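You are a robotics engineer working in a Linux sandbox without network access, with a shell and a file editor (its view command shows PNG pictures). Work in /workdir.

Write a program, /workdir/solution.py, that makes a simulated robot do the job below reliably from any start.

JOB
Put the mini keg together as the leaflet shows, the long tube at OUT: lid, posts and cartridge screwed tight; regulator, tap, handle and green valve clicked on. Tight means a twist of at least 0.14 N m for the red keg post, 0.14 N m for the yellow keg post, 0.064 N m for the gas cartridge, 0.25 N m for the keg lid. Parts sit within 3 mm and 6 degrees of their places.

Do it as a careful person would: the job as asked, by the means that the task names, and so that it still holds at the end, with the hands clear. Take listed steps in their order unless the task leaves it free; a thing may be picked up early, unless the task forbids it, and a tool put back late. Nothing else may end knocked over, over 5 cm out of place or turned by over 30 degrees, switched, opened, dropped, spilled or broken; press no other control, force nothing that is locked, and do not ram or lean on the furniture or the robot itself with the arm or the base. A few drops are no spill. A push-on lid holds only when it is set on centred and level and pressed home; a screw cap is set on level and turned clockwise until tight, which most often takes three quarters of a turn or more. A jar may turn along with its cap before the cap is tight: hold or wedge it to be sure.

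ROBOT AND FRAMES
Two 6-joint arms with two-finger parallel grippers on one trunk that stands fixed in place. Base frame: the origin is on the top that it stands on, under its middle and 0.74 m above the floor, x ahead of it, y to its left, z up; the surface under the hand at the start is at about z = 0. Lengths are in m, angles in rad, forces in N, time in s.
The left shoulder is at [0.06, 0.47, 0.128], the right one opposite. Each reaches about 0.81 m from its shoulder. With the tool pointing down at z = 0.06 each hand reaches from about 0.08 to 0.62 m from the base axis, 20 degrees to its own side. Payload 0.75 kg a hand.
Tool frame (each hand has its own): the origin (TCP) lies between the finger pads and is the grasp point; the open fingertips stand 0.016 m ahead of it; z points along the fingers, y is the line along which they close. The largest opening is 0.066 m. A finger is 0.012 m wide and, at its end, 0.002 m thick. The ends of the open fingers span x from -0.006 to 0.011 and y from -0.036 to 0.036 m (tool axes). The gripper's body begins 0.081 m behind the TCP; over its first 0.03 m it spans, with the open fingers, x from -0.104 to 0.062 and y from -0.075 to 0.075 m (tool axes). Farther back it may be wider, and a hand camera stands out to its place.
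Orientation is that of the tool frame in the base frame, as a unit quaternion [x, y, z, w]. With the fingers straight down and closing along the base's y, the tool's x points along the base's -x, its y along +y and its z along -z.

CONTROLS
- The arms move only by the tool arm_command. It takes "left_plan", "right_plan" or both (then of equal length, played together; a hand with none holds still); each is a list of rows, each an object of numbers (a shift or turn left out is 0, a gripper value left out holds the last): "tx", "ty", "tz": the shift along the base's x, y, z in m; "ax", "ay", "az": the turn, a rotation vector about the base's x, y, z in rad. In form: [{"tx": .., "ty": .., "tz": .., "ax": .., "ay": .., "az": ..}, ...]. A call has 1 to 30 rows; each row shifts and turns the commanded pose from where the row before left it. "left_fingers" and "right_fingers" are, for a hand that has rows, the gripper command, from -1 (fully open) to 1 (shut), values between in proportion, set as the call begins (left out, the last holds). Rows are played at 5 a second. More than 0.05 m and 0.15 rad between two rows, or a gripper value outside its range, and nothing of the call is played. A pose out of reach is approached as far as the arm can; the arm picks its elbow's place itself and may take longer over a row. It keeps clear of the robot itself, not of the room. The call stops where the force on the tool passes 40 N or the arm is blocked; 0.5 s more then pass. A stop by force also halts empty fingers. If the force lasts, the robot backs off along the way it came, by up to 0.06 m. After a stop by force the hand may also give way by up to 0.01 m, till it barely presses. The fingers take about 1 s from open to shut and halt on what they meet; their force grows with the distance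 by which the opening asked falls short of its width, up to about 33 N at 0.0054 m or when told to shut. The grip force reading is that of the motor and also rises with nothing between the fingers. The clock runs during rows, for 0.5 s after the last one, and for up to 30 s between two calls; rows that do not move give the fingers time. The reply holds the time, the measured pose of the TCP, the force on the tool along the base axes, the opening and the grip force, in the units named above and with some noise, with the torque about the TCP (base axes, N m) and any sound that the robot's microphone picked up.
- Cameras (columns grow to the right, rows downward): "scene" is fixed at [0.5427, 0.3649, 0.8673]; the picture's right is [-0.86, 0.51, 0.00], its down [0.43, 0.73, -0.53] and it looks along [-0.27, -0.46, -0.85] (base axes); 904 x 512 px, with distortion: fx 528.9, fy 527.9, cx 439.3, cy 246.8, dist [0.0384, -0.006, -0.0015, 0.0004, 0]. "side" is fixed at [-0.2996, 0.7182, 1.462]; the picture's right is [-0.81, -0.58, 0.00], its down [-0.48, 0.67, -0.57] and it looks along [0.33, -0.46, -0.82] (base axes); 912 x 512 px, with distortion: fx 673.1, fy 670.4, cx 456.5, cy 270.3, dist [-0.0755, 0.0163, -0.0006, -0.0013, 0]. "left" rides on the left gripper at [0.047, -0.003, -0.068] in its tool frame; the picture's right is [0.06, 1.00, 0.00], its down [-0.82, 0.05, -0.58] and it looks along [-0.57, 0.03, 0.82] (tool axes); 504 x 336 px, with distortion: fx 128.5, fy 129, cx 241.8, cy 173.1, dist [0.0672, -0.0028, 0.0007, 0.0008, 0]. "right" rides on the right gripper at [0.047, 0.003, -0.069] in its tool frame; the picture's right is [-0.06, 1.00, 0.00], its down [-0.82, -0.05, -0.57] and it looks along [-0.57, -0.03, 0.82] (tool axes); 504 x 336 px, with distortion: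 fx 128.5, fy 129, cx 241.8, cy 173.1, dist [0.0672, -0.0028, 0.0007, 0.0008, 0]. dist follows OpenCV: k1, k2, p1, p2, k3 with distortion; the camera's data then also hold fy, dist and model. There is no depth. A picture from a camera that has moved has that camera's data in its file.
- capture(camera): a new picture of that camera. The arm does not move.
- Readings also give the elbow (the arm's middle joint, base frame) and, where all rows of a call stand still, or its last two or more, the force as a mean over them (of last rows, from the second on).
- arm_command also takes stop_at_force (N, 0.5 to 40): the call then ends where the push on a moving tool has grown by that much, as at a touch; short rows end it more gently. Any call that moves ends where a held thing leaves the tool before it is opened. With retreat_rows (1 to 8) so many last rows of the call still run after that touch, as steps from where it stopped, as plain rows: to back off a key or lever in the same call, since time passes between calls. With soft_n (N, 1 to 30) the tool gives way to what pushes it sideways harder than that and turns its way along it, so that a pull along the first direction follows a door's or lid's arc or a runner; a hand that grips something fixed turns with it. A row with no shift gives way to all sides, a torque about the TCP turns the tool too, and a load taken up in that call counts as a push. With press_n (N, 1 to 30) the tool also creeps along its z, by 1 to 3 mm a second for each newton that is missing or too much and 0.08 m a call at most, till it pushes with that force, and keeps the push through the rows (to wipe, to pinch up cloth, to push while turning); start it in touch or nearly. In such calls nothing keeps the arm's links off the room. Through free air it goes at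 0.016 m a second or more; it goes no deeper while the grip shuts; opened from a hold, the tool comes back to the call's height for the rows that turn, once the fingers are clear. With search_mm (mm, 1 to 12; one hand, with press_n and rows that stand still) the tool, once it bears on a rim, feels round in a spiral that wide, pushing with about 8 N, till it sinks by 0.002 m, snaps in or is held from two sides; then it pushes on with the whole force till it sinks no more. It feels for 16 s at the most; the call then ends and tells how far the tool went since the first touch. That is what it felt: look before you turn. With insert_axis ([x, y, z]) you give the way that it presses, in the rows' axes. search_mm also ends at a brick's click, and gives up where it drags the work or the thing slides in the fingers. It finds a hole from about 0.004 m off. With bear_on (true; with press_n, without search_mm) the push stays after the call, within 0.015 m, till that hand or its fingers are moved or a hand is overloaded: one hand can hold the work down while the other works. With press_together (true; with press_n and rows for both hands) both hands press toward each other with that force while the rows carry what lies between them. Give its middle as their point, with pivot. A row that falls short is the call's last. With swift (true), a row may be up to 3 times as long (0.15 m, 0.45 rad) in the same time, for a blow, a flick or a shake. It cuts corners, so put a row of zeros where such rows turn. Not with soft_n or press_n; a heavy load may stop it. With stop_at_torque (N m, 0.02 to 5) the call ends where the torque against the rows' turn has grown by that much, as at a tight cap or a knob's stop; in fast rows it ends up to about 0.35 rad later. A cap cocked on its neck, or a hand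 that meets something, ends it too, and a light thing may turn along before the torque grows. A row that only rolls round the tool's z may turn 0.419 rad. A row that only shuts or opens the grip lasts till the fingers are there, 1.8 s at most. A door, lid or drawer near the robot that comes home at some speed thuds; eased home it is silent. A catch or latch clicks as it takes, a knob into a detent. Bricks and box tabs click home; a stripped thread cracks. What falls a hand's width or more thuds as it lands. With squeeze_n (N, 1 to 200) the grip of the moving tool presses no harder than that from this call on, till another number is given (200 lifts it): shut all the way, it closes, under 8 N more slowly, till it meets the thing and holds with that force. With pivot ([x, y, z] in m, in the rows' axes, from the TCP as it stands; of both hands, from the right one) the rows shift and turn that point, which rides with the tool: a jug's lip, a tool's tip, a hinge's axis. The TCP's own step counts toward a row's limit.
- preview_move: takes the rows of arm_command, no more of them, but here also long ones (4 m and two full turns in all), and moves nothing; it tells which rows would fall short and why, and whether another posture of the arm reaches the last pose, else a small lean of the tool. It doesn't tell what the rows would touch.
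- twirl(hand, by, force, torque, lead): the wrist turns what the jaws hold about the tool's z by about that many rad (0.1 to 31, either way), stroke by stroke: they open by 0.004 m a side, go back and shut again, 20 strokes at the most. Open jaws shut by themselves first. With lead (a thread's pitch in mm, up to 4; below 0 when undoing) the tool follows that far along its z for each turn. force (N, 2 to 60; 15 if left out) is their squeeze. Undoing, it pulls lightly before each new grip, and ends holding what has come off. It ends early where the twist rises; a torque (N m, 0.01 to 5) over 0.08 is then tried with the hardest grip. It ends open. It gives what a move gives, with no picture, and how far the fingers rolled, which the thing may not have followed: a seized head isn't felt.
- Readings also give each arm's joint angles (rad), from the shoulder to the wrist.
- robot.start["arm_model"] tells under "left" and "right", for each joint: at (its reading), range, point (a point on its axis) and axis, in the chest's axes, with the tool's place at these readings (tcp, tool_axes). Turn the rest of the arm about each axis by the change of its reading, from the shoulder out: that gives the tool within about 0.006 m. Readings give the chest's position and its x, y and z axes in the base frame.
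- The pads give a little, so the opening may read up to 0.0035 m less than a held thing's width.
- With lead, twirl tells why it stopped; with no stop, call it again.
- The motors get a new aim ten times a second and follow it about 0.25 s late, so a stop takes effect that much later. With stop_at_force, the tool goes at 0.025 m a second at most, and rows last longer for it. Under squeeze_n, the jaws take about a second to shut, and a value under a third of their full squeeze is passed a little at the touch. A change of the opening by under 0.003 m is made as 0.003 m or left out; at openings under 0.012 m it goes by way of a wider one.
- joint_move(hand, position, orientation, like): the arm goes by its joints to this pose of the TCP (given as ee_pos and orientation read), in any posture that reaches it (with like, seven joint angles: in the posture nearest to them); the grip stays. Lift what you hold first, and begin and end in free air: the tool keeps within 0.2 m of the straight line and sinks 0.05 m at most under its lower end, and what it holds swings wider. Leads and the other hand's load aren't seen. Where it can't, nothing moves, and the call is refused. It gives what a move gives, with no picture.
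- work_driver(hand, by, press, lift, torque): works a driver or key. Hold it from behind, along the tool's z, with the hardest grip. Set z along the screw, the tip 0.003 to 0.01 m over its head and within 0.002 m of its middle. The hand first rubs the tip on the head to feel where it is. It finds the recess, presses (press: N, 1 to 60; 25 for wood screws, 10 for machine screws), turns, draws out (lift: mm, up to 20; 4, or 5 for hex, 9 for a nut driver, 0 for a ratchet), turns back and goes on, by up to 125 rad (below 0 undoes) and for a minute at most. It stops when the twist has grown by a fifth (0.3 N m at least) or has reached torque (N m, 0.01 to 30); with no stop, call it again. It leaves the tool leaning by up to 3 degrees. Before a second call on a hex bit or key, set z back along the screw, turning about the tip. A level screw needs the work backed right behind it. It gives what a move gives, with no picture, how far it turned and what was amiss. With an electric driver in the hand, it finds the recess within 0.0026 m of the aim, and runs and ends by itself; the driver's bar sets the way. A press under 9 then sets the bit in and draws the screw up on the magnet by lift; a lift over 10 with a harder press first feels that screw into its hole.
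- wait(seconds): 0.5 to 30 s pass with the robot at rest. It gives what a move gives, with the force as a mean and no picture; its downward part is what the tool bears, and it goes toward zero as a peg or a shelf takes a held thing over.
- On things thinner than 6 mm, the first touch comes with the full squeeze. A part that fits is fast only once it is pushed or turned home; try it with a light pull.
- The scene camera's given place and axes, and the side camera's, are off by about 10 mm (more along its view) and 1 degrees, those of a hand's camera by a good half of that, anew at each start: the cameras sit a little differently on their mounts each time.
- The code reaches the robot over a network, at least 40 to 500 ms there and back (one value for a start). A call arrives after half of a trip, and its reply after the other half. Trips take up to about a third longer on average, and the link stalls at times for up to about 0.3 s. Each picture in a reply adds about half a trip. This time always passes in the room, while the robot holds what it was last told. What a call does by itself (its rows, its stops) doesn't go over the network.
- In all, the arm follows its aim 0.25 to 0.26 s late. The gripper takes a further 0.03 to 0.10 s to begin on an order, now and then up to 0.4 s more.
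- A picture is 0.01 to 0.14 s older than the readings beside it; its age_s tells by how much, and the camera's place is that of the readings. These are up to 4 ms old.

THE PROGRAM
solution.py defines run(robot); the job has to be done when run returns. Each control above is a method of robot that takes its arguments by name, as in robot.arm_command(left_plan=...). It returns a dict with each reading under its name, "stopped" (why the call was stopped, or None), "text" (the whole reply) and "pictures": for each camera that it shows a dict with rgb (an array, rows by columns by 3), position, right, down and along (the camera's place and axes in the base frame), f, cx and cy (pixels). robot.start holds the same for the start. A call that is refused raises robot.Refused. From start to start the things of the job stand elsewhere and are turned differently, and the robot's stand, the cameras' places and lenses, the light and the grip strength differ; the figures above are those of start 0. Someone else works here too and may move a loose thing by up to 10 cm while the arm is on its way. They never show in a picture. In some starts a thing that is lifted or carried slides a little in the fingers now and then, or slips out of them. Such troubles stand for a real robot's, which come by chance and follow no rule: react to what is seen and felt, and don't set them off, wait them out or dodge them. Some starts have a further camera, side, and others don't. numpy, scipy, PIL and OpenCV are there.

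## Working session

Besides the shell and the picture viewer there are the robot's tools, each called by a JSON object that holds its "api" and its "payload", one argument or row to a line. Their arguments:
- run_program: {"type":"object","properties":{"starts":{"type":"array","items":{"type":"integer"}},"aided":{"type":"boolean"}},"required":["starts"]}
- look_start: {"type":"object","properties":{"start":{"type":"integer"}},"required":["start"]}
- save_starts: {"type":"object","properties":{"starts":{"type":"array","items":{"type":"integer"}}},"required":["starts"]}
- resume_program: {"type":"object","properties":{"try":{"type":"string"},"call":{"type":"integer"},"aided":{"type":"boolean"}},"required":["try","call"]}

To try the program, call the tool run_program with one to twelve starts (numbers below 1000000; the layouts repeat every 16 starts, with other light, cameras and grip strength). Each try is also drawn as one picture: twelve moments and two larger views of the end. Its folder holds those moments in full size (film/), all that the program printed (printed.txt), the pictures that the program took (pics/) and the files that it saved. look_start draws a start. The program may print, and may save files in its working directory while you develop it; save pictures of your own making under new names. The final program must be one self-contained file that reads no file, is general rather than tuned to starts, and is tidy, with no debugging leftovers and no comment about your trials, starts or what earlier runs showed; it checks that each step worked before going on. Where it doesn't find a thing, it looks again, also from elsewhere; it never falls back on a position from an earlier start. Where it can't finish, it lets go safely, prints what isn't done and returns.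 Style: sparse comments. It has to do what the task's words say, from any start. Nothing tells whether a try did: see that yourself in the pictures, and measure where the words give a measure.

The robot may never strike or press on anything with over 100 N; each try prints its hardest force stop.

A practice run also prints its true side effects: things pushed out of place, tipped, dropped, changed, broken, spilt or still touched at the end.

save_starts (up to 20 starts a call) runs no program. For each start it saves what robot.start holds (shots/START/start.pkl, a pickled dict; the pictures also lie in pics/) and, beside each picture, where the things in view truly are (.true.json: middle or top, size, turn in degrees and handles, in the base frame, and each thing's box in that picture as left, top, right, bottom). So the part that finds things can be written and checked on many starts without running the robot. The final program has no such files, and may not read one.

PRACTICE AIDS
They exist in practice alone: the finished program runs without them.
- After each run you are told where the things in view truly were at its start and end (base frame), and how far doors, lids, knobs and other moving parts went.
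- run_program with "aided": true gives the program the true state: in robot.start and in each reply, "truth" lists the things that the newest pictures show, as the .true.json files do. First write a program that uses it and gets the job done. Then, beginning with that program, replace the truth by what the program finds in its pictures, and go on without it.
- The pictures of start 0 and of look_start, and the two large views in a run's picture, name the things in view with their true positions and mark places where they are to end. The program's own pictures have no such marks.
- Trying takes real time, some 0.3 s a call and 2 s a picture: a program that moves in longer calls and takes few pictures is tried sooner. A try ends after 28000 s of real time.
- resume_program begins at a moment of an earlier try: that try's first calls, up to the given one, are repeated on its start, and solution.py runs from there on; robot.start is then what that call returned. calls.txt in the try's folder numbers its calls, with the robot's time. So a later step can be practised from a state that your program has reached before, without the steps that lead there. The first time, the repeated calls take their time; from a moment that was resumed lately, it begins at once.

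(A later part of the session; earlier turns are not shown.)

View /workdir/tmp/m0.png

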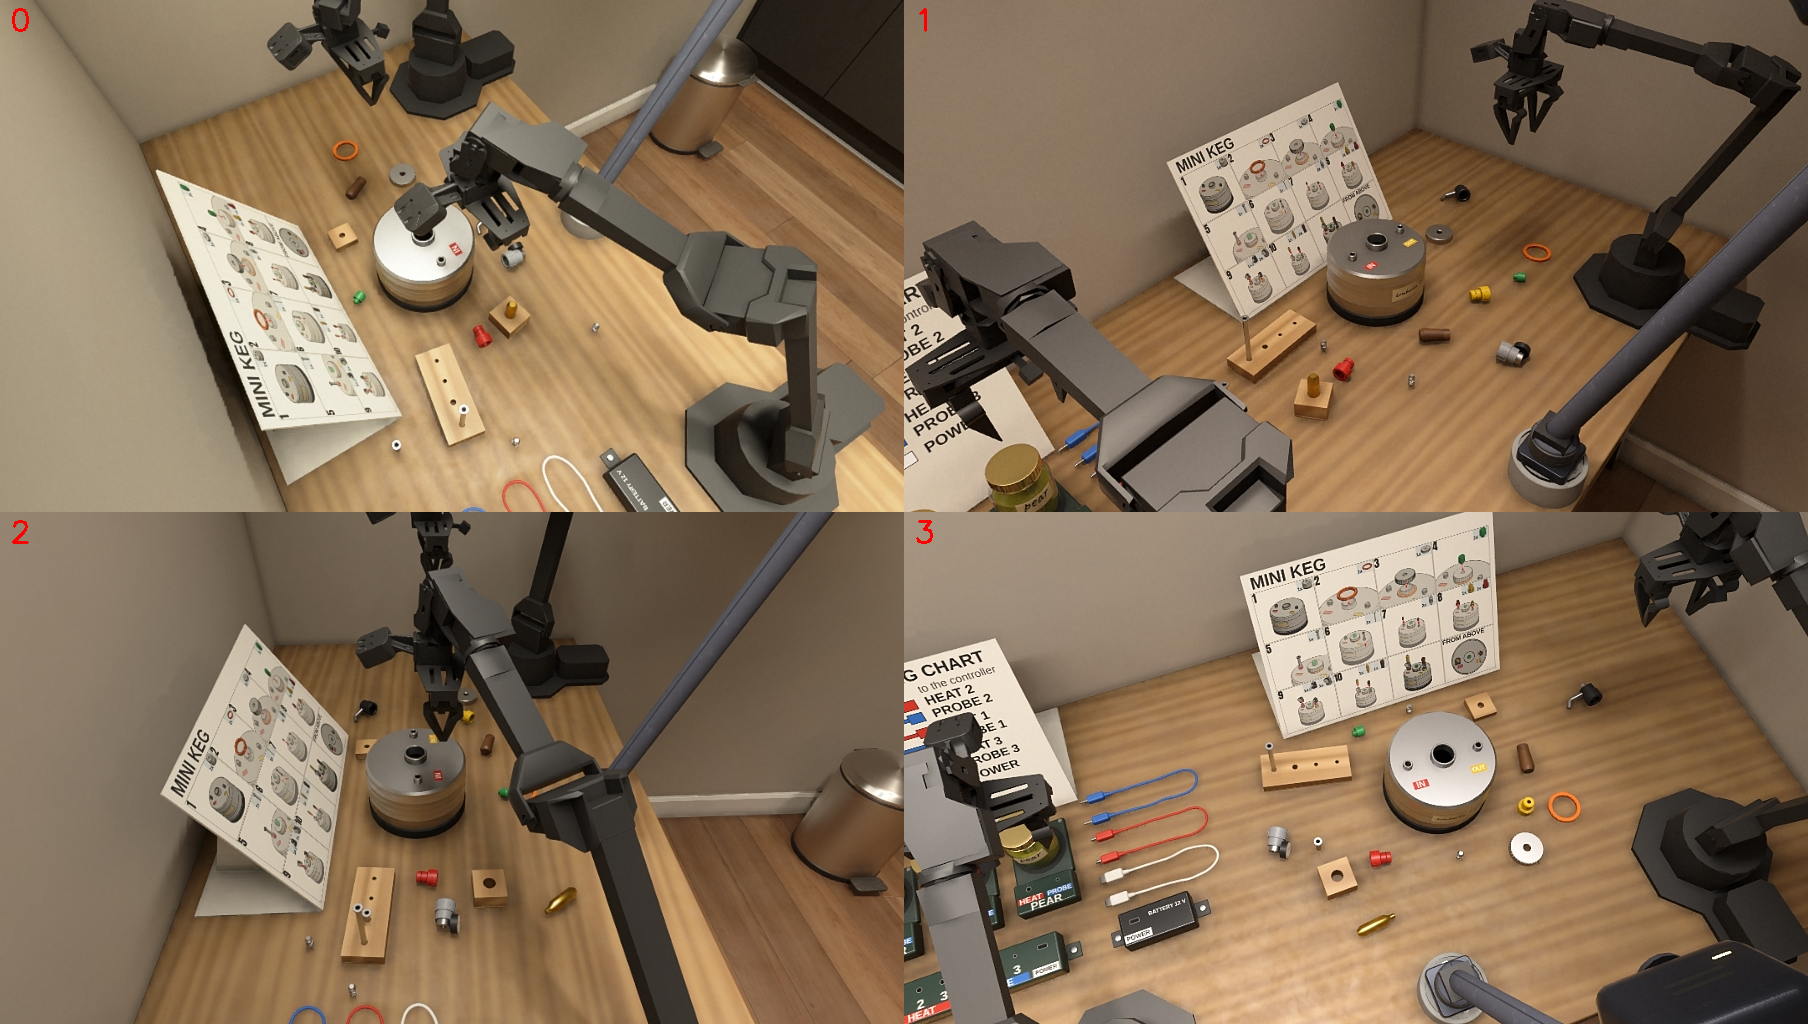

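View /workdir/tmp/m1.png

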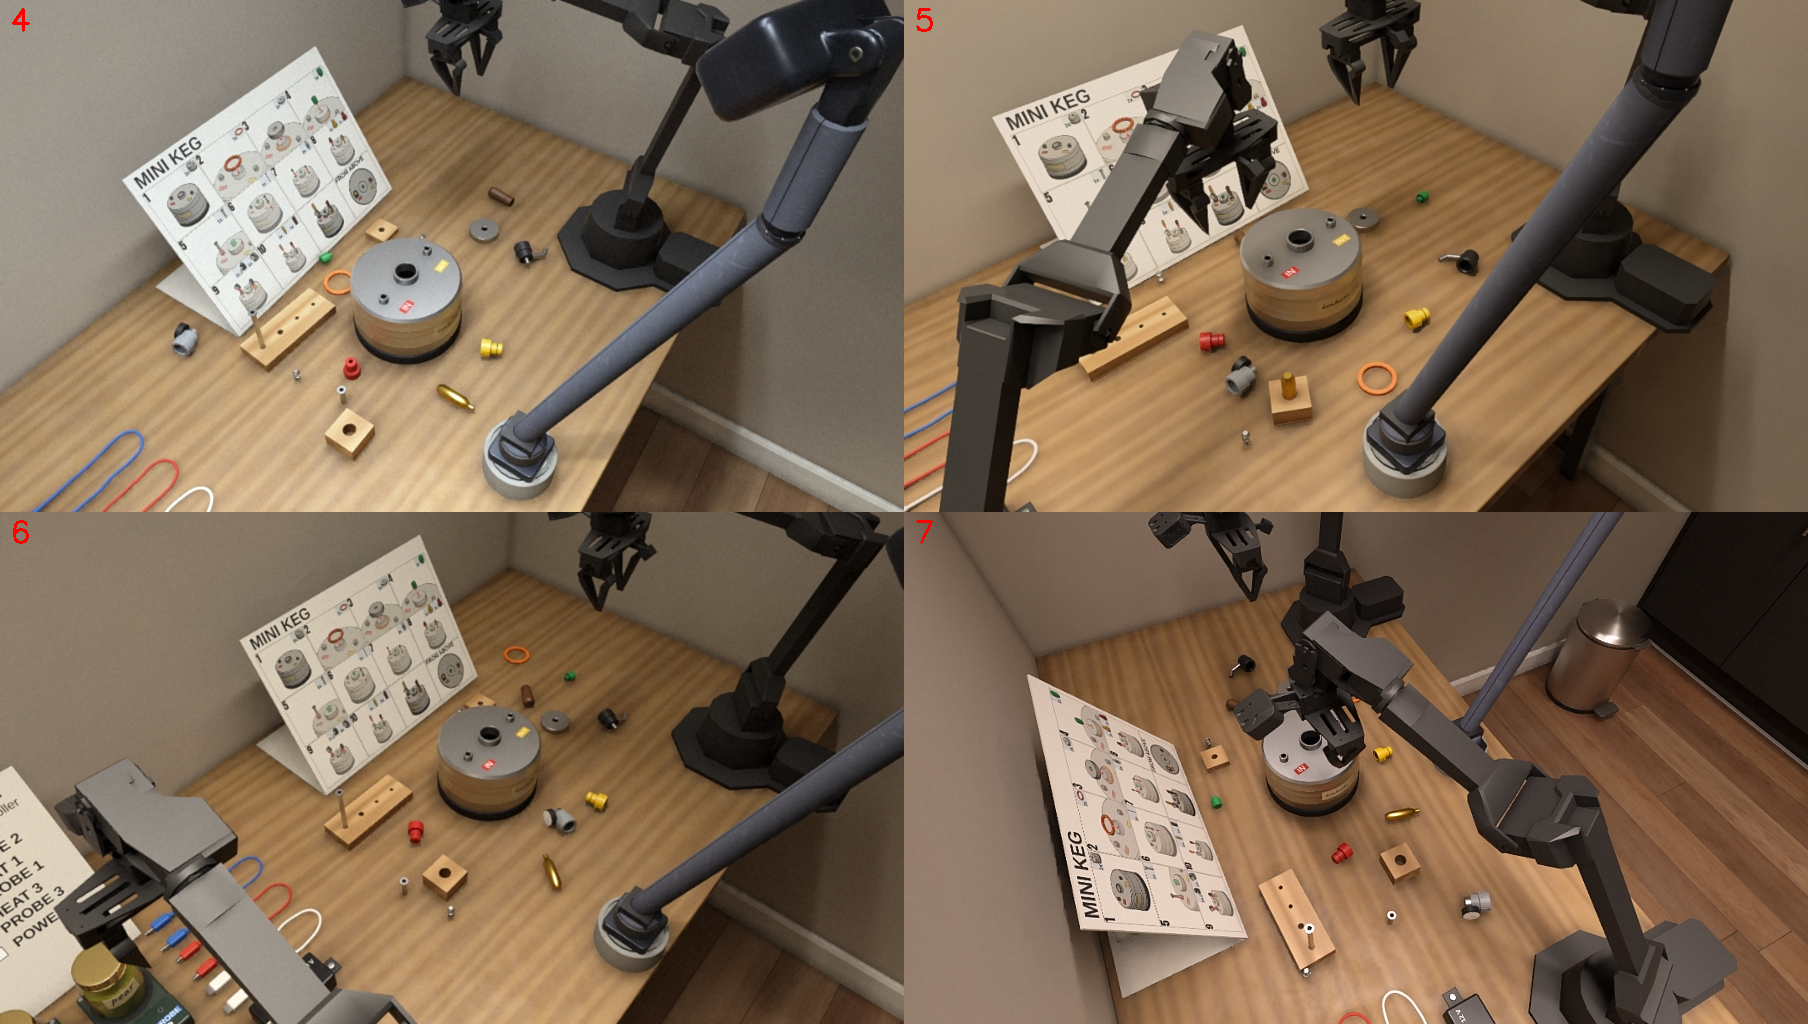

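View /workdir/tmp/m2.png

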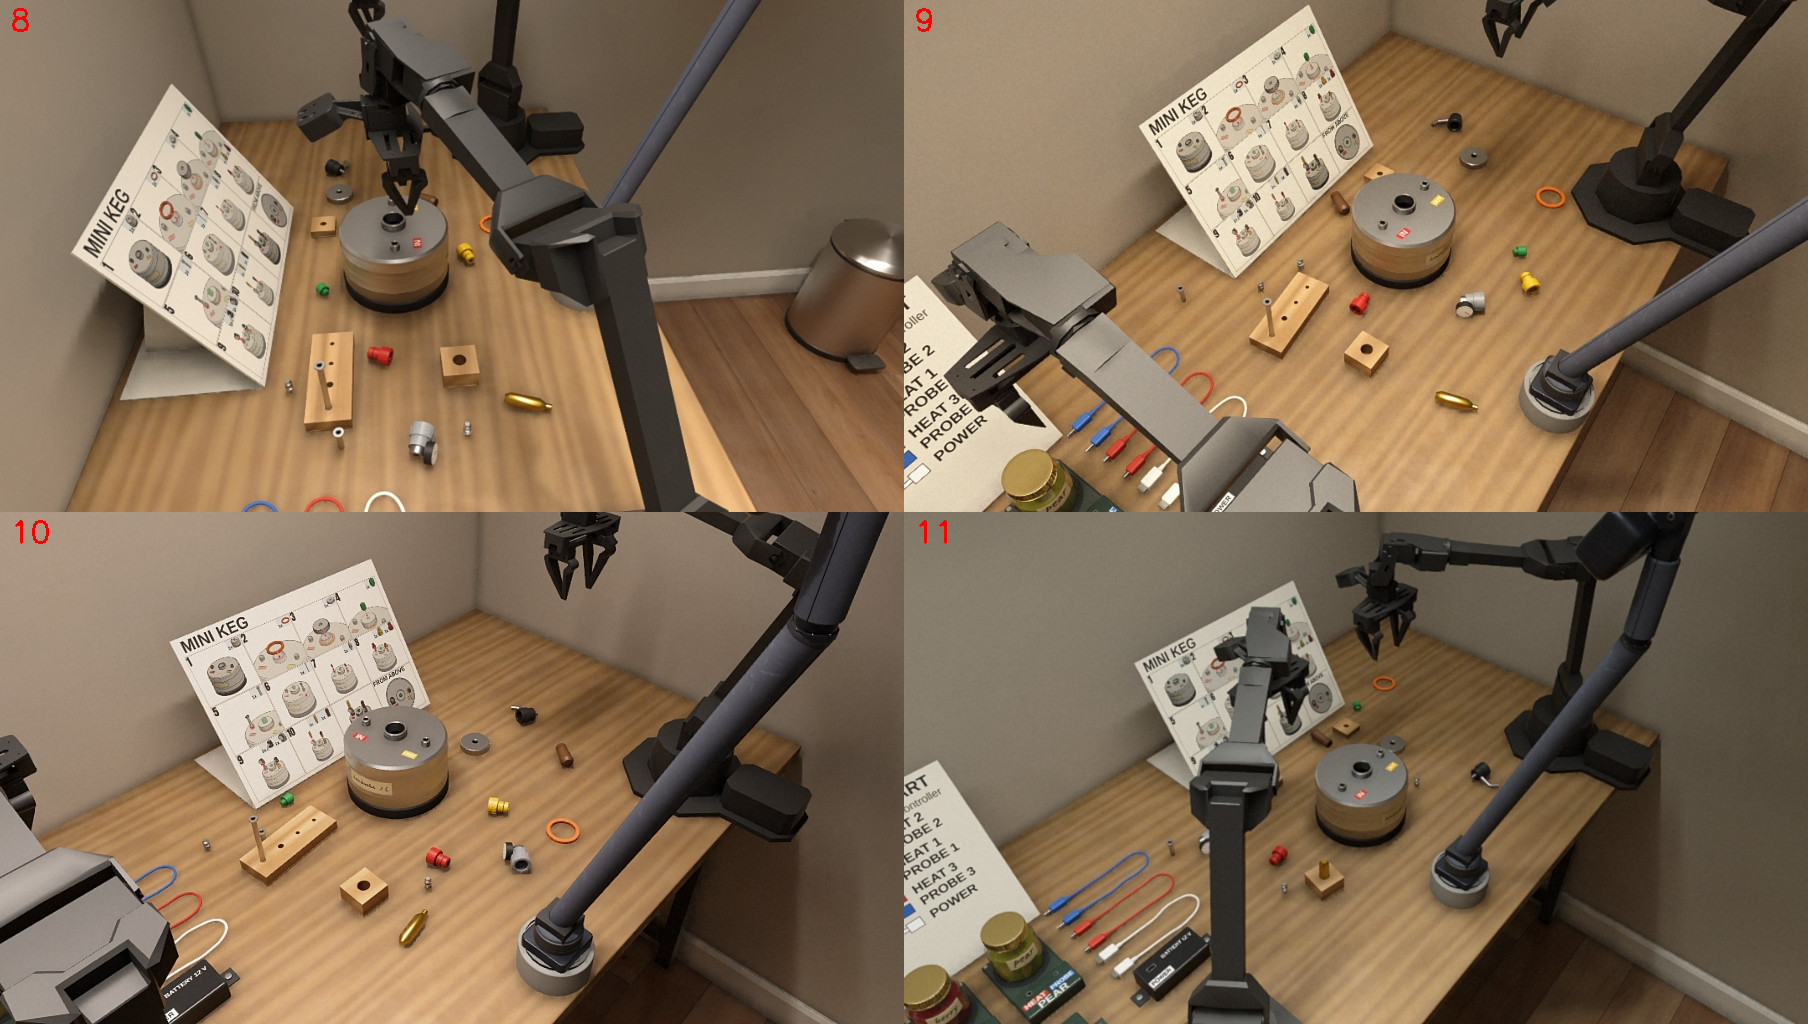

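View /workdir/tmp/m3.png

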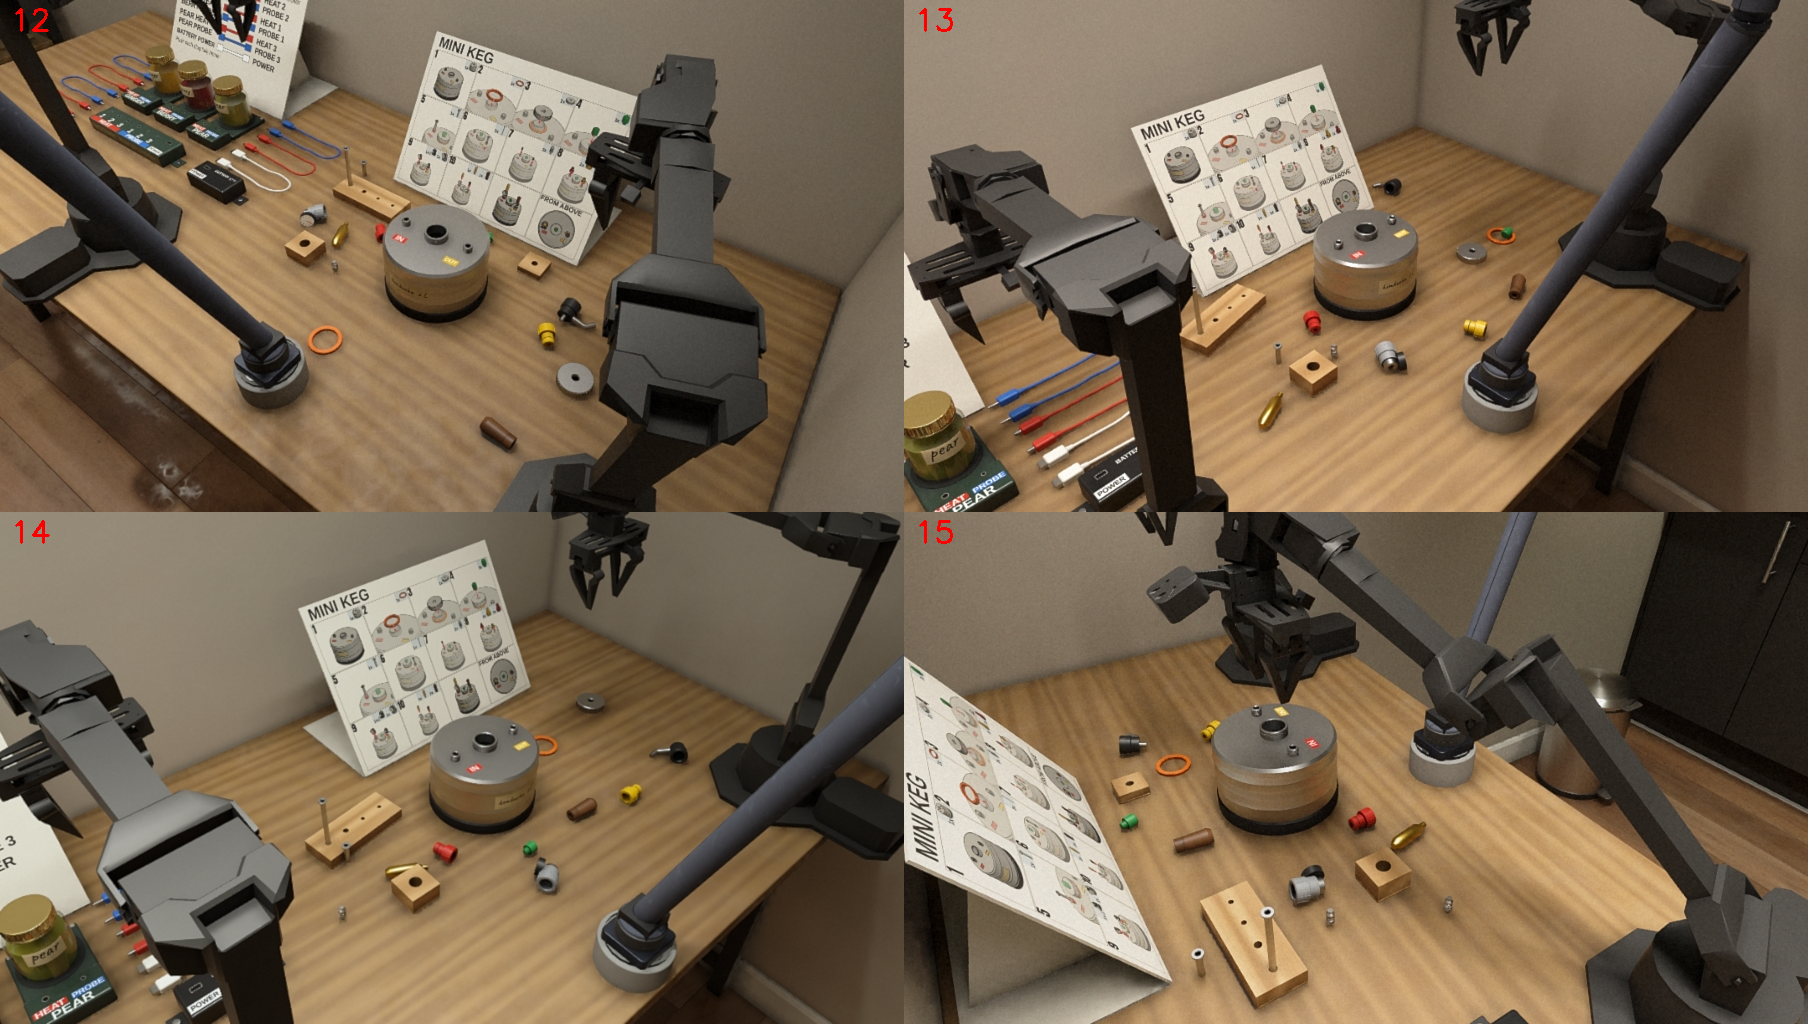

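```bash
cd /workdir; cat > tmp/t.py <<'E'
import json, glob, collections
T=collections.defaultdict(list)
for i in range(16):
    seen=set()
    for f in glob.glob(f'shots/{i}/pics/*.true.json'):
        for t in json.load(open(f))['things']:
            k=(t['name'],tuple(t['centre']))
            if k in seen: continue
            seen.add(k); T[t['name']].append((i,t))
for n,l in T.items():
    if 'jar' in n or 'plug' in n or 'lead' in n: continue
    print(n,l[0][1]['size'], set(k for _,t in l for k in t))
    print('  '+' | '.join(f"{i}: {t['centre'][0]:.3f} {t['centre'][1]:.3f} {t['centre'][2]:.3f} y{t['yaw']:.0f} t{t['tilt']}" for i,t in l))
print(list(T))
E
python3 tmp/t.py
cat > tmp/l.py <<'E'
import cv2, numpy as np
im=cv2.imread('shots/3/pics/000_scene.png')
src=np.float32([[336,63],[589,-6],[596,157],[381,226]])
M=cv2.getPerspectiveTransform(src,np.float32([[0,0],[1400,0],[1400,1000],[0,1000]]))
cv2.imwrite('tmp/l.png',cv2.warpPerspective(im,M,(1400,1000),flags=cv2.INTER_CUBIC))
E
python3 tmp/l.py
```

```text
mini keg [0.176, 0.176, 0.126] {'tilt', 'box', 'name', 'yaw', 'size', 'centre', 'foot_top_z'}
  0: 0.326 -0.062 0.063 y-90 t0 | 1: 0.416 -0.153 0.063 y-97 t0 | 2: 0.327 -0.052 0.063 y-87 t0 | 3: 0.317 -0.113 0.063 y-94 t0 | 4: 0.275 -0.119 0.063 y-89 t0 | 5: 0.290 -0.089 0.063 y-89 t0 | 6: 0.349 -0.107 0.063 y-88 t0 | 7: 0.274 -0.083 0.063 y-166 t0 | 8: 0.298 -0.060 0.063 y-90 t0 | 9: 0.346 -0.119 0.063 y-94 t0 | 10: 0.414 -0.109 0.063 y-166 t0 | 11: 0.241 -0.024 0.063 y-88 t0 | 12: 0.298 -0.081 0.063 y-86 t0 | 13: 0.318 -0.063 0.063 y-95 t0 | 14: 0.359 -0.065 0.063 y-94 t0 | 15: 0.248 -0.072 0.063 y-92 t0
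short dip tube [0.014, 0.014, 0.036] {'tilt', 'box', 'name', 'yaw', 'size', 'centre', 'foot_top_z'}
  0: 0.519 0.190 0.018 y-118 t0 | 1: 0.435 0.191 0.018 y60 t0 | 2: 0.402 0.200 0.022 y-95 t0 | 3: 0.280 0.110 0.018 y163 t0 | 4: 0.265 0.059 0.018 y92 t0 | 5: 0.460 0.174 0.018 y94 t0 | 6: 0.303 0.155 0.018 y-27 t0 | 7: 0.278 0.226 0.018 y-1 t0 | 8: 0.382 0.252 0.018 y178 t0 | 9: 0.581 0.184 0.018 y-46 t0 | 10: 0.461 0.139 0.018 y143 t0 | 11: 0.437 0.281 0.018 y-116 t0 | 12: 0.458 0.220 0.018 y59 t0 | 13: 0.283 0.162 0.018 y46 t0 | 14: 0.385 0.188 0.018 y47 t0 | 15: 0.460 0.155 0.018 y-142 t0
long dip tube [0.014, 0.014, 0.106] {'tilt', 'box', 'name', 'yaw', 'size', 'centre', 'foot_top_z'}
  0: 0.419 0.212 0.057 y-100 t0 | 1: 0.456 0.121 0.057 y-88 t0 | 2: 0.405 0.236 0.057 y-95 t0 | 3: 0.432 0.136 0.057 y-103 t0 | 4: 0.422 0.062 0.057 y-95 t0 | 5: 0.398 0.198 0.057 y-93 t0 | 6: 0.455 0.134 0.057 y-91 t0 | 7: 0.408 0.211 0.057 y-87 t0 | 8: 0.398 0.204 0.057 y-90 t0 | 9: 0.407 0.160 0.057 y-83 t0 | 10: 0.422 0.167 0.057 y-84 t0 | 11: 0.425 0.147 0.057 y-82 t0 | 12: 0.398 0.204 0.057 y-90 t0 | 13: 0.401 0.218 0.057 y-76 t0 | 14: 0.418 0.199 0.057 y-82 t0 | 15: 0.398 0.204 0.057 y-90 t0
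poppet valve [0.01, 0.01, 0.025] {'tilt', 'box', 'name', 'yaw', 'size', 'centre', 'foot_top_z'}
  0: 0.361 0.274 0.013 y-21 t0 | 0: 0.138 0.190 0.013 y131 t0 | 1: 0.391 0.016 0.013 y36 t0 | 1: 0.236 -0.015 0.013 y-91 t0 | 2: 0.484 0.227 0.013 y-59 t0 | 2: 0.417 0.299 0.013 y-62 t0 | 3: 0.466 -0.128 0.013 y-83 t0 | 3: 0.186 -0.099 0.013 y108 t0 | 4: 0.348 0.068 0.013 y28 t0 | 4: 0.355 -0.274 0.013 y34 t0 | 5: 0.149 0.125 0.013 y27 t0 | 5: 0.471 0.050 0.013 y-68 t0 | 6: 0.223 0.139 0.013 y0 t0 | 6: 0.492 -0.205 0.013 y148 t0 | 7: 0.430 0.240 0.013 y-162 t0 | 7: 0.428 -0.240 0.013 y77 t0 | 8: 0.455 0.159 0.013 y-173 t0 | 8: 0.220 0.249 0.013 y-154 t0 | 9: 0.465 0.015 0.013 y80 t0 | 9: 0.489 0.092 0.013 y123 t0 | 10: 0.212 0.024 0.013 y-109 t0 | 10: 0.521 0.205 0.013 y97 t0 | 11: 0.221 0.209 0.013 y-86 t0 | 11: 0.205 -0.158 0.013 y-30 t0 | 12: 0.218 0.080 0.013 y-25 t0 | 12: 0.451 -0.035 0.013 y174 t0 | 13: 0.233 0.094 0.013 y-20 t0 | 13: 0.446 -0.078 0.013 y-179 t0 | 14: 0.301 0.254 0.013 y-11 t0 | 14: 0.482 -0.076 0.013 y-92 t0 | 15: 0.180 0.230 0.013 y-83 t0 | 15: 0.308 0.172 0.013 y102 t0
lid gasket [0.054, 0.054, 0.006] {'tilt', 'box', 'name', 'yaw', 'size', 'centre', 'foot_top_z'}
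  0: 0.328 -0.399 0.003 y13 t0 | 1: 0.250 -0.453 0.003 y2 t0 | 2: 0.131 -0.066 0.003 y152 t0 | 3: 0.206 -0.301 0.003 y92 t0 | 4: 0.419 -0.117 0.003 y-6 t0 | 5: 0.108 -0.062 0.003 y71 t0 | 6: 0.522 -0.428 0.003 y-64 t0 | 7: 0.109 -0.243 0.003 y162 t0 | 8: 0.111 -0.182 0.003 y105 t0 | 9: 0.187 -0.392 0.003 y-43 t0 | 10: 0.136 -0.211 0.003 y-19 t0 | 11: 0.473 -0.394 0.003 y156 t0 | 12: 0.096 -0.011 0.003 y-47 t0 | 13: 0.248 -0.366 0.003 y140 t0 | 14: 0.387 -0.244 0.003 y150 t0 | 15: 0.353 -0.227 0.003 y103 t0
keg lid [0.054, 0.054, 0.014] {'tilt', 'box', 'name', 'yaw', 'size', 'centre', 'foot_top_z'}
  0: 0.258 -0.274 0.007 y99 t0 | 1: 0.427 -0.377 0.007 y-68 t0 | 2: 0.212 -0.377 0.007 y72 t0 | 3: 0.160 -0.206 0.007 y101 t0 | 4: 0.276 -0.360 0.007 y94 t0 | 5: 0.359 -0.278 0.007 y-23 t0 | 6: 0.342 -0.308 0.007 y9 t0 | 7: 0.228 -0.303 0.007 y-94 t0 | 8: 0.403 -0.304 0.007 y-91 t0 | 9: 0.357 -0.401 0.007 y29 t0 | 10: 0.387 -0.280 0.007 y-95 t0 | 11: 0.316 -0.223 0.007 y72 t0 | 12: 0.258 -0.364 0.007 y163 t0 | 13: 0.248 -0.274 0.007 y-65 t0 | 14: 0.417 -0.410 0.007 y-178 t0 | 15: 0.164 -0.278 0.007 y-158 t0
relief valve [0.018, 0.018, 0.022] {'tilt', 'box', 'name', 'yaw', 'size', 'centre', 'foot_top_z'}
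  0: 0.459 -0.069 0.009 y28 t90 | 1: 0.236 -0.357 0.009 y27 t90 | 2: 0.165 -0.061 0.010 y6 t64 | 3: 0.457 -0.027 0.009 y93 t90 | 4: 0.471 -0.145 0.009 y-13 t90 | 5: 0.330 -0.394 0.009 y99 t90 | 6: 0.395 -0.435 0.009 y71 t90 | 7: 0.457 -0.106 0.009 y-90 t90 | 8: 0.420 -0.031 0.009 y125 t90 | 9: 0.172 -0.233 0.009 y41 t90 | 10: 0.518 0.054 0.009 y97 t90 | 11: 0.460 -0.277 0.009 y141 t90 | 12: 0.439 -0.096 0.009 y-148 t90 | 13: 0.242 -0.377 0.010 y9 t97 | 14: 0.221 -0.036 0.009 y94 t90 | 15: 0.455 -0.123 0.009 y18 t90
red keg post [0.026, 0.026, 0.033] {'tilt', 'box', 'name', 'yaw', 'size', 'centre', 'foot_top_z'}
  0: 0.312 0.104 0.013 y-96 t90 | 1: 0.332 0.032 0.013 y-79 t90 | 2: 0.314 0.124 0.013 y-9 t90 | 3: 0.226 0.022 0.013 y-103 t90 | 4: 0.287 0.012 0.017 y-78 t0 | 5: 0.308 0.065 0.013 y-126 t90 | 6: 0.363 0.064 0.013 y130 t90 | 7: 0.298 0.090 0.013 y16 t90 | 8: 0.330 0.116 0.013 y-22 t90 | 9: 0.333 0.022 0.013 y-84 t90 | 10: 0.234 -0.023 0.013 y-170 t90 | 11: 0.281 0.166 0.013 y104 t90 | 12: 0.334 0.071 0.013 y52 t90 | 13: 0.303 0.072 0.013 y150 t90 | 14: 0.297 0.070 0.013 y15 t90 | 15: 0.183 0.049 0.013 y3 t90
yellow keg post [0.026, 0.026, 0.033] {'tilt', 'box', 'name', 'yaw', 'size', 'centre', 'foot_top_z'}
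  0: 0.283 -0.195 0.013 y162 t90 | 1: 0.264 -0.262 0.013 y52 t90 | 2: 0.218 -0.297 0.013 y-42 t90 | 3: 0.226 -0.238 0.017 y-84 t0 | 4: 0.129 -0.141 0.013 y-153 t90 | 5: 0.140 -0.176 0.013 y-102 t90 | 6: 0.176 -0.190 0.013 y10 t90 | 7: 0.129 -0.066 0.013 y-179 t90 | 8: 0.175 -0.091 0.013 y109 t90 | 9: 0.128 -0.176 0.013 y-39 t90 | 10: 0.243 -0.176 0.013 y-149 t90 | 11: 0.338 -0.153 0.017 y-104 t0 | 12: 0.302 -0.293 0.013 y-144 t90 | 13: 0.115 -0.102 0.013 y20 t90 | 14: 0.197 -0.254 0.013 y-89 t90 | 15: 0.270 -0.271 0.013 y22 t90
gas regulator [0.03, 0.037, 0.047] {'tilt', 'box', 'name', 'yaw', 'size', 'centre', 'foot_top_z'}
  0: 0.173 0.004 0.014 y138 t99 | 1: 0.144 -0.169 0.014 y154 t99 | 2: 0.286 0.196 0.014 y42 t99 | 3: 0.308 0.170 0.014 y111 t99 | 4: 0.537 0.115 0.014 y-112 t99 | 5: 0.228 0.071 0.014 y-120 t99 | 6: 0.200 -0.115 0.014 y-63 t99 | 7: 0.143 0.264 0.014 y-63 t99 | 8: 0.279 0.265 0.014 y32 t99 | 9: 0.186 -0.081 0.014 y-7 t99 | 10: 0.150 -0.110 0.014 y-83 t99 | 11: 0.406 0.220 0.014 y36 t99 | 12: 0.295 0.208 0.014 y91 t99 | 13: 0.161 0.046 0.014 y111 t99 | 14: 0.166 -0.016 0.014 y-99 t99 | 15: 0.304 0.117 0.014 y133 t99
tap coupler [0.03, 0.065, 0.041] {'tilt', 'box', 'name', 'yaw', 'size', 'centre', 'foot_top_z'}
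  0: 0.175 -0.092 0.010 y-13 t98 | 1: 0.487 -0.521 0.010 y20 t98 | 2: 0.448 -0.326 0.010 y19 t98 | 3: 0.384 -0.427 0.010 y64 t98 | 4: 0.173 -0.357 0.010 y-161 t98 | 5: 0.182 -0.318 0.010 y-8 t98 | 6: 0.256 -0.387 0.010 y-140 t98 | 7: 0.301 -0.416 0.010 y-17 t98 | 8: 0.401 -0.401 0.010 y-153 t98 | 9: 0.455 -0.466 0.010 y-3 t98 | 10: 0.382 -0.420 0.010 y-51 t98 | 11: 0.108 -0.259 0.010 y141 t98 | 12: 0.363 -0.314 0.010 y-120 t98 | 13: 0.527 -0.349 0.010 y-15 t98 | 14: 0.227 -0.395 0.010 y11 t98 | 15: 0.387 -0.316 0.010 y-138 t98
tap handle [0.024, 0.024, 0.05] {'tilt', 'box', 'name', 'yaw', 'size', 'centre', 'foot_top_z'}
  0: 0.356 -0.291 0.011 y-148 t87 | 1: 0.267 -0.125 0.011 y-136 t87 | 2: 0.181 -0.199 0.011 y-108 t87 | 3: 0.307 -0.278 0.011 y-15 t87 | 4: 0.296 -0.453 0.011 y177 t87 | 5: 0.443 -0.097 0.011 y-3 t87 | 6: 0.423 -0.330 0.011 y-46 t87 | 7: 0.342 -0.303 0.011 y130 t87 | 8: 0.234 -0.264 0.011 y-38 t87 | 9: 0.496 -0.144 0.011 y-32 t87 | 10: 0.243 -0.362 0.011 y-40 t87 | 11: 0.444 -0.136 0.011 y176 t87 | 12: 0.116 -0.318 0.011 y-93 t87 | 13: 0.131 -0.243 0.011 y114 t87 | 14: 0.225 -0.163 0.011 y84 t87 | 15: 0.393 -0.037 0.011 y-9 t87
gas cartridge [0.018, 0.018, 0.064] {'tilt', 'box', 'name', 'yaw', 'size', 'centre', 'foot_top_z'}
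  0: 0.253 0.101 0.036 y-80 t0 | 1: 0.325 0.113 0.036 y-60 t0 | 2: 0.110 0.173 0.009 y35 t90 | 3: 0.130 0.068 0.009 y-84 t90 | 4: 0.128 -0.037 0.009 y179 t90 | 5: 0.153 0.051 0.036 y-123 t0 | 6: 0.152 -0.023 0.009 y-37 t90 | 7: 0.163 0.066 0.009 y168 t90 | 8: 0.132 0.214 0.009 y161 t90 | 9: 0.115 0.087 0.009 y-164 t90 | 10: 0.175 0.091 0.009 y-77 t90 | 11: 0.179 0.153 0.036 y-101 t0 | 12: 0.288 0.132 0.009 y22 t90 | 13: 0.212 0.235 0.009 y-64 t90 | 14: 0.308 0.135 0.009 y-114 t90 | 15: 0.141 0.105 0.009 y-169 t90
cartridge block [0.05, 0.05, 0.03] {'tilt', 'box', 'name', 'yaw', 'size', 'centre', 'foot_top_z'}
  0: 0.253 0.101 0.015 y-80 t0 | 2: 0.218 0.150 0.015 y-90 t0 | 5: 0.153 0.051 0.015 y-123 t0 | 7: 0.218 0.150 0.015 y-90 t0 | 8: 0.218 0.150 0.015 y-90 t0 | 15: 0.218 0.150 0.015 y-90 t0
valve block [0.044, 0.044, 0.016] {'tilt', 'box', 'name', 'yaw', 'size', 'centre', 'foot_top_z'}
  0: 0.428 -0.200 0.008 y-90 t0 | 11: 0.428 -0.200 0.008 y-90 t0
tube block [0.15, 0.06, 0.022] {'tilt', 'box', 'name', 'yaw', 'size', 'centre', 'foot_top_z'}
  2: 0.400 0.182 0.011 y-95 t0 | 5: 0.395 0.144 0.011 y-93 t0 | 7: 0.412 0.157 0.011 y-87 t0 | 8: 0.398 0.150 0.011 y-90 t0 | 11: 0.432 0.094 0.011 y-82 t0 | 15: 0.398 0.150 0.011 y-90 t0
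['mini keg', 'short dip tube', 'long dip tube', 'poppet valve', 'lid gasket', 'keg lid', 'relief valve', 'red keg post', 'yellow keg post', 'gas regulator', 'tap coupler', 'tap handle', 'gas cartridge', 'cartridge block', 'valve block', 'pear brew jar', 'berry brew jar', 'tube block', 'white plug', 'red plug']
```

View /workdir/tmp/l.png

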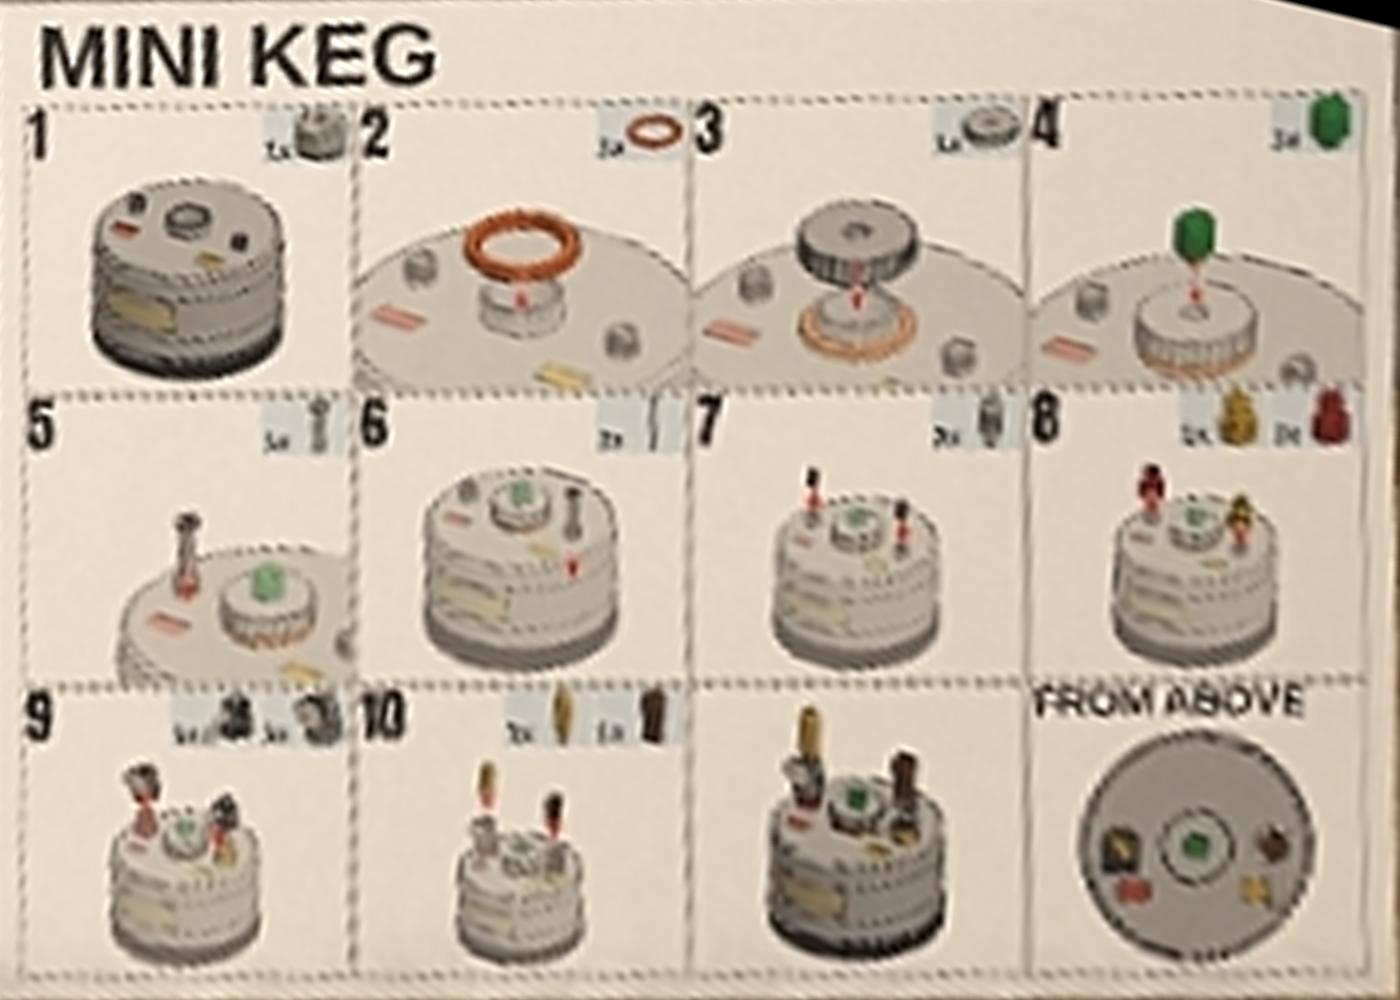

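```bash
cd /workdir; cat > solution.py <<'E'
import numpy as np, time, os, sys, json
from scipy.spatial.transform import Rotation as Rot
def run(robot):
    print(os.getcwd(), sys.version, os.cpu_count(), os.path.exists('/workdir/tmp'))
    print([a for a in dir(robot) if not a.startswith('_')])
    s=robot.start
    print(json.dumps(s.get('truth'))[:3000])
    t=time.time()
    r=robot.arm_command(right_plan=[{'tz':-0.02}]*3)
    print('T',time.time()-t, list(r.keys()), list(r['pictures'].keys())); print(r['text'])
    t=time.time()
    r=robot.capture(camera='right')
    print('T',time.time()-t, list(r.keys()), list(r['pictures'].keys())); print(r['text'])
    t=time.time()
    r=robot.capture(camera='scene')
    print('T',time.time()-t, list(r.keys()), list(r['pictures'].keys())); print(r['text'])
    t=time.time()
    r=robot.wait(seconds=1)
    print('T',time.time()-t, list(r.keys()), list(r['pictures'].keys())); print(r['text'])
    t=time.time()
    r=robot.preview_move(right_plan=[{'tx':0.5}])
    print('T',time.time()-t, r)
    t=time.time()
    r=robot.arm_command(right_plan=[{'tz':-0.005}]*25,right_fingers=0.0)
    print('T',time.time()-t, list(r.keys()), list(r['pictures'].keys())); print(r['text'])
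    r=robot.capture(camera='right')
    print(json.dumps(r.get('truth'))[:3000])
E
```

```text
(no output)
```

{"api": "run_program", "payload": {
  "starts": [1],
  "aided": true
}}

```text
start 1: the program ran to its end; ended at 9 s after 7 calls; force stops 0; side effects: none; picture: runs/003_start1/film.png
truly, at the start (base frame, m): mini keg middle [0.416, -0.153, 0.063], turned -97.0 degrees; short dip tube middle [0.435, 0.191, 0.018], turned 60.0 degrees; long dip tube middle [0.456, 0.121, 0.057], turned -88.0 degrees; poppet valve middle [0.391, 0.016, 0.013], turned 36.0 degrees; poppet valve middle [0.236, -0.015, 0.013], turned -91.0 degrees; lid gasket middle [0.25, -0.453, 0.003], turned 2.0 degrees; keg lid middle [0.427, -0.377, 0.007], turned -68.0 degrees; relief valve middle [0.236, -0.357, 0.009], turned 27.0 degrees; red keg post middle [0.332, 0.032, 0.013], turned -79.0 degrees; yellow keg post middle [0.264, -0.262, 0.013], turned 52.0 degrees; gas regulator middle [0.144, -0.169, 0.014], turned 154.0 degrees; tap coupler middle [0.487, -0.521, 0.01], turned 20.0 degrees; tap handle middle [0.267, -0.125, 0.011], turned -136.0 degrees; gas cartridge middle [0.325, 0.113, 0.036], turned -60.0 degrees; pear brew jar middle [0.482, 0.482, 0.061], turned -90.0 degrees; berry brew jar middle [0.482, 0.6, 0.061], turned -90.0 degrees
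truly, at the end (base frame, m): mini keg middle [0.416, -0.153, 0.063], turned -97.0 degrees; short dip tube middle [0.435, 0.191, 0.018], turned 60.0 degrees; long dip tube middle [0.456, 0.121, 0.057], turned -88.0 degrees; poppet valve middle [0.391, 0.016, 0.013], turned 36.0 degrees; poppet valve middle [0.236, -0.015, 0.013], turned -91.0 degrees; lid gasket middle [0.25, -0.453, 0.003], turned 2.0 degrees; keg lid middle [0.427, -0.377, 0.007], turned -68.0 degrees; relief valve middle [0.236, -0.357, 0.009], turned 27.0 degrees; red keg post middle [0.332, 0.032, 0.013], turned -79.0 degrees; yellow keg post middle [0.264, -0.262, 0.013], turned 52.0 degrees; gas regulator middle [0.144, -0.169, 0.014], turned 154.0 degrees; tap coupler middle [0.487, -0.521, 0.01], turned 20.0 degrees; tap handle middle [0.267, -0.125, 0.011], turned -136.0 degrees; gas cartridge middle [0.325, 0.113, 0.036], turned -60.0 degrees; pear brew jar middle [0.482, 0.482, 0.061], turned -90.0 degrees; berry brew jar middle [0.482, 0.6, 0.061], turned -90.0 degrees
lbow: [0.052, -0.4722, 0.434]
right joints allow a turn about the tool's z of: [2.793, -3.142]
chest position: [0.0002, 0.0001, 0.1281]
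chest axes: [[1.0, 0.0, 0.0], [0.0, 1.0, 0.0], [0.0, 0.0, 1.0]]
[{"name": "mini keg", "centre": [0.416, -0.153, 0.063], "size": [0.176, 0.176, 0.126], "yaw": -97.0, "tilt": 0, "foot_top_z": [0.0, 0.126]}, {"name": "short dip tube", "centre": [0.435, 0.191, 0.018], "size": [0.014, 0.014, 0.036], "yaw": 60.0, "tilt": 0, "foot_top_z": [0.0, 0.036]}, {"name": "long dip tube", "centre": [0.456, 0.121, 0.057], "size": [0.014, 0.014, 0.106], "yaw": -88.0, "tilt": 0, "foot_top_z": [0.004, 0.11]}, {"name": "poppet valve", "centre": [0.391, 0.016, 0.013], "size": [0.01, 0.01, 0.025], "yaw": 36.0, "tilt": 0, "foot_top_z": [0.0, 0.025]}, {"name": "poppet valve", "centre": [0.236, -0.015, 0.013], "size": [0.01, 0.01, 0.025], "yaw": -91.0, "tilt": 0, "foot_top_z": [0.0, 0.025]}, {"name": "lid gasket", "centre": [0.25, -0.453, 0.003], "size": [0.054, 0.054, 0.006], "yaw": 2.0, "tilt": 0, "foot_top_z": [0.0, 0.006]}, {"name": "keg lid", "centre": [0.427, -0.377, 0.007], "size": [0.054, 0.054, 0.014], "yaw": -68.0, "tilt": 0, "foot_top_z": [0.0, 0.014]}, {"name": "relief valve", "centre": [0.236, -0.357, 0.009], "size": [0.018, 0.018, 0.022], "yaw": 27.0, "tilt": 90, "foot_top_z": [0.0, 0.018]}, {"name": "red keg post", "centre": [0.332, 0.032, 0.013], "size": [0.026, 0.026, 0.033], "yaw": -79.0, "tilt": 90, "foot_top_z": [0.0, 0.026]}, {"name": "yellow keg post", "centre": [0.264, -0.262, 0.013], "size": [0.026, 0.026, 0.033], "yaw": 52.0, "tilt": 90, "foot_top_z": [0.0, 0.026]}, {"name": "gas regulator", "centre": [0.144, -0.169, 0.014], "size": [0.03, 0.037, 0.047], "yaw": 154.0, "tilt": 99, "foot_top_z": [-0.006, 0.035]}, {"name": "tap coupler", "centre": [0.487, -0.521, 0.01], "size": [0.03, 0.065, 0.041], "yaw": 20.0, "tilt": 98, "foot_top_z": [-0.015, 0.035]}, {"name": "tap handle",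 "centre": [0.267, -0.125, 0.011], "size": [0.024, 0.024, 0.05], "yaw": -136.0, "tilt": 87, "foot_top_z": [-0.002, 0.024]}, {"name": "gas cartridge", "centre": [0.325, 0.113, 0.036], "size": [0.018, 0.018, 0.064], "yaw": -60.0, "tilt": 0, "foot_top_z": [0.004, 0.068]}, {"name": "pear brew jar", "centre": [0.482, 0.482, 0.061], "size": [0.072, 0.072, 0.095], "yaw": -90.0, "tilt": 0, "foot_top_z": [0.013, 0.108]}, {"name": "berry brew jar", "centre": [0.482, 0.6, 0.061], "size": [0.072, 0.072, 0.095], "yaw": -90.0, "tilt": 0, "foot_top_z": [0.013, 0.108]}]
```

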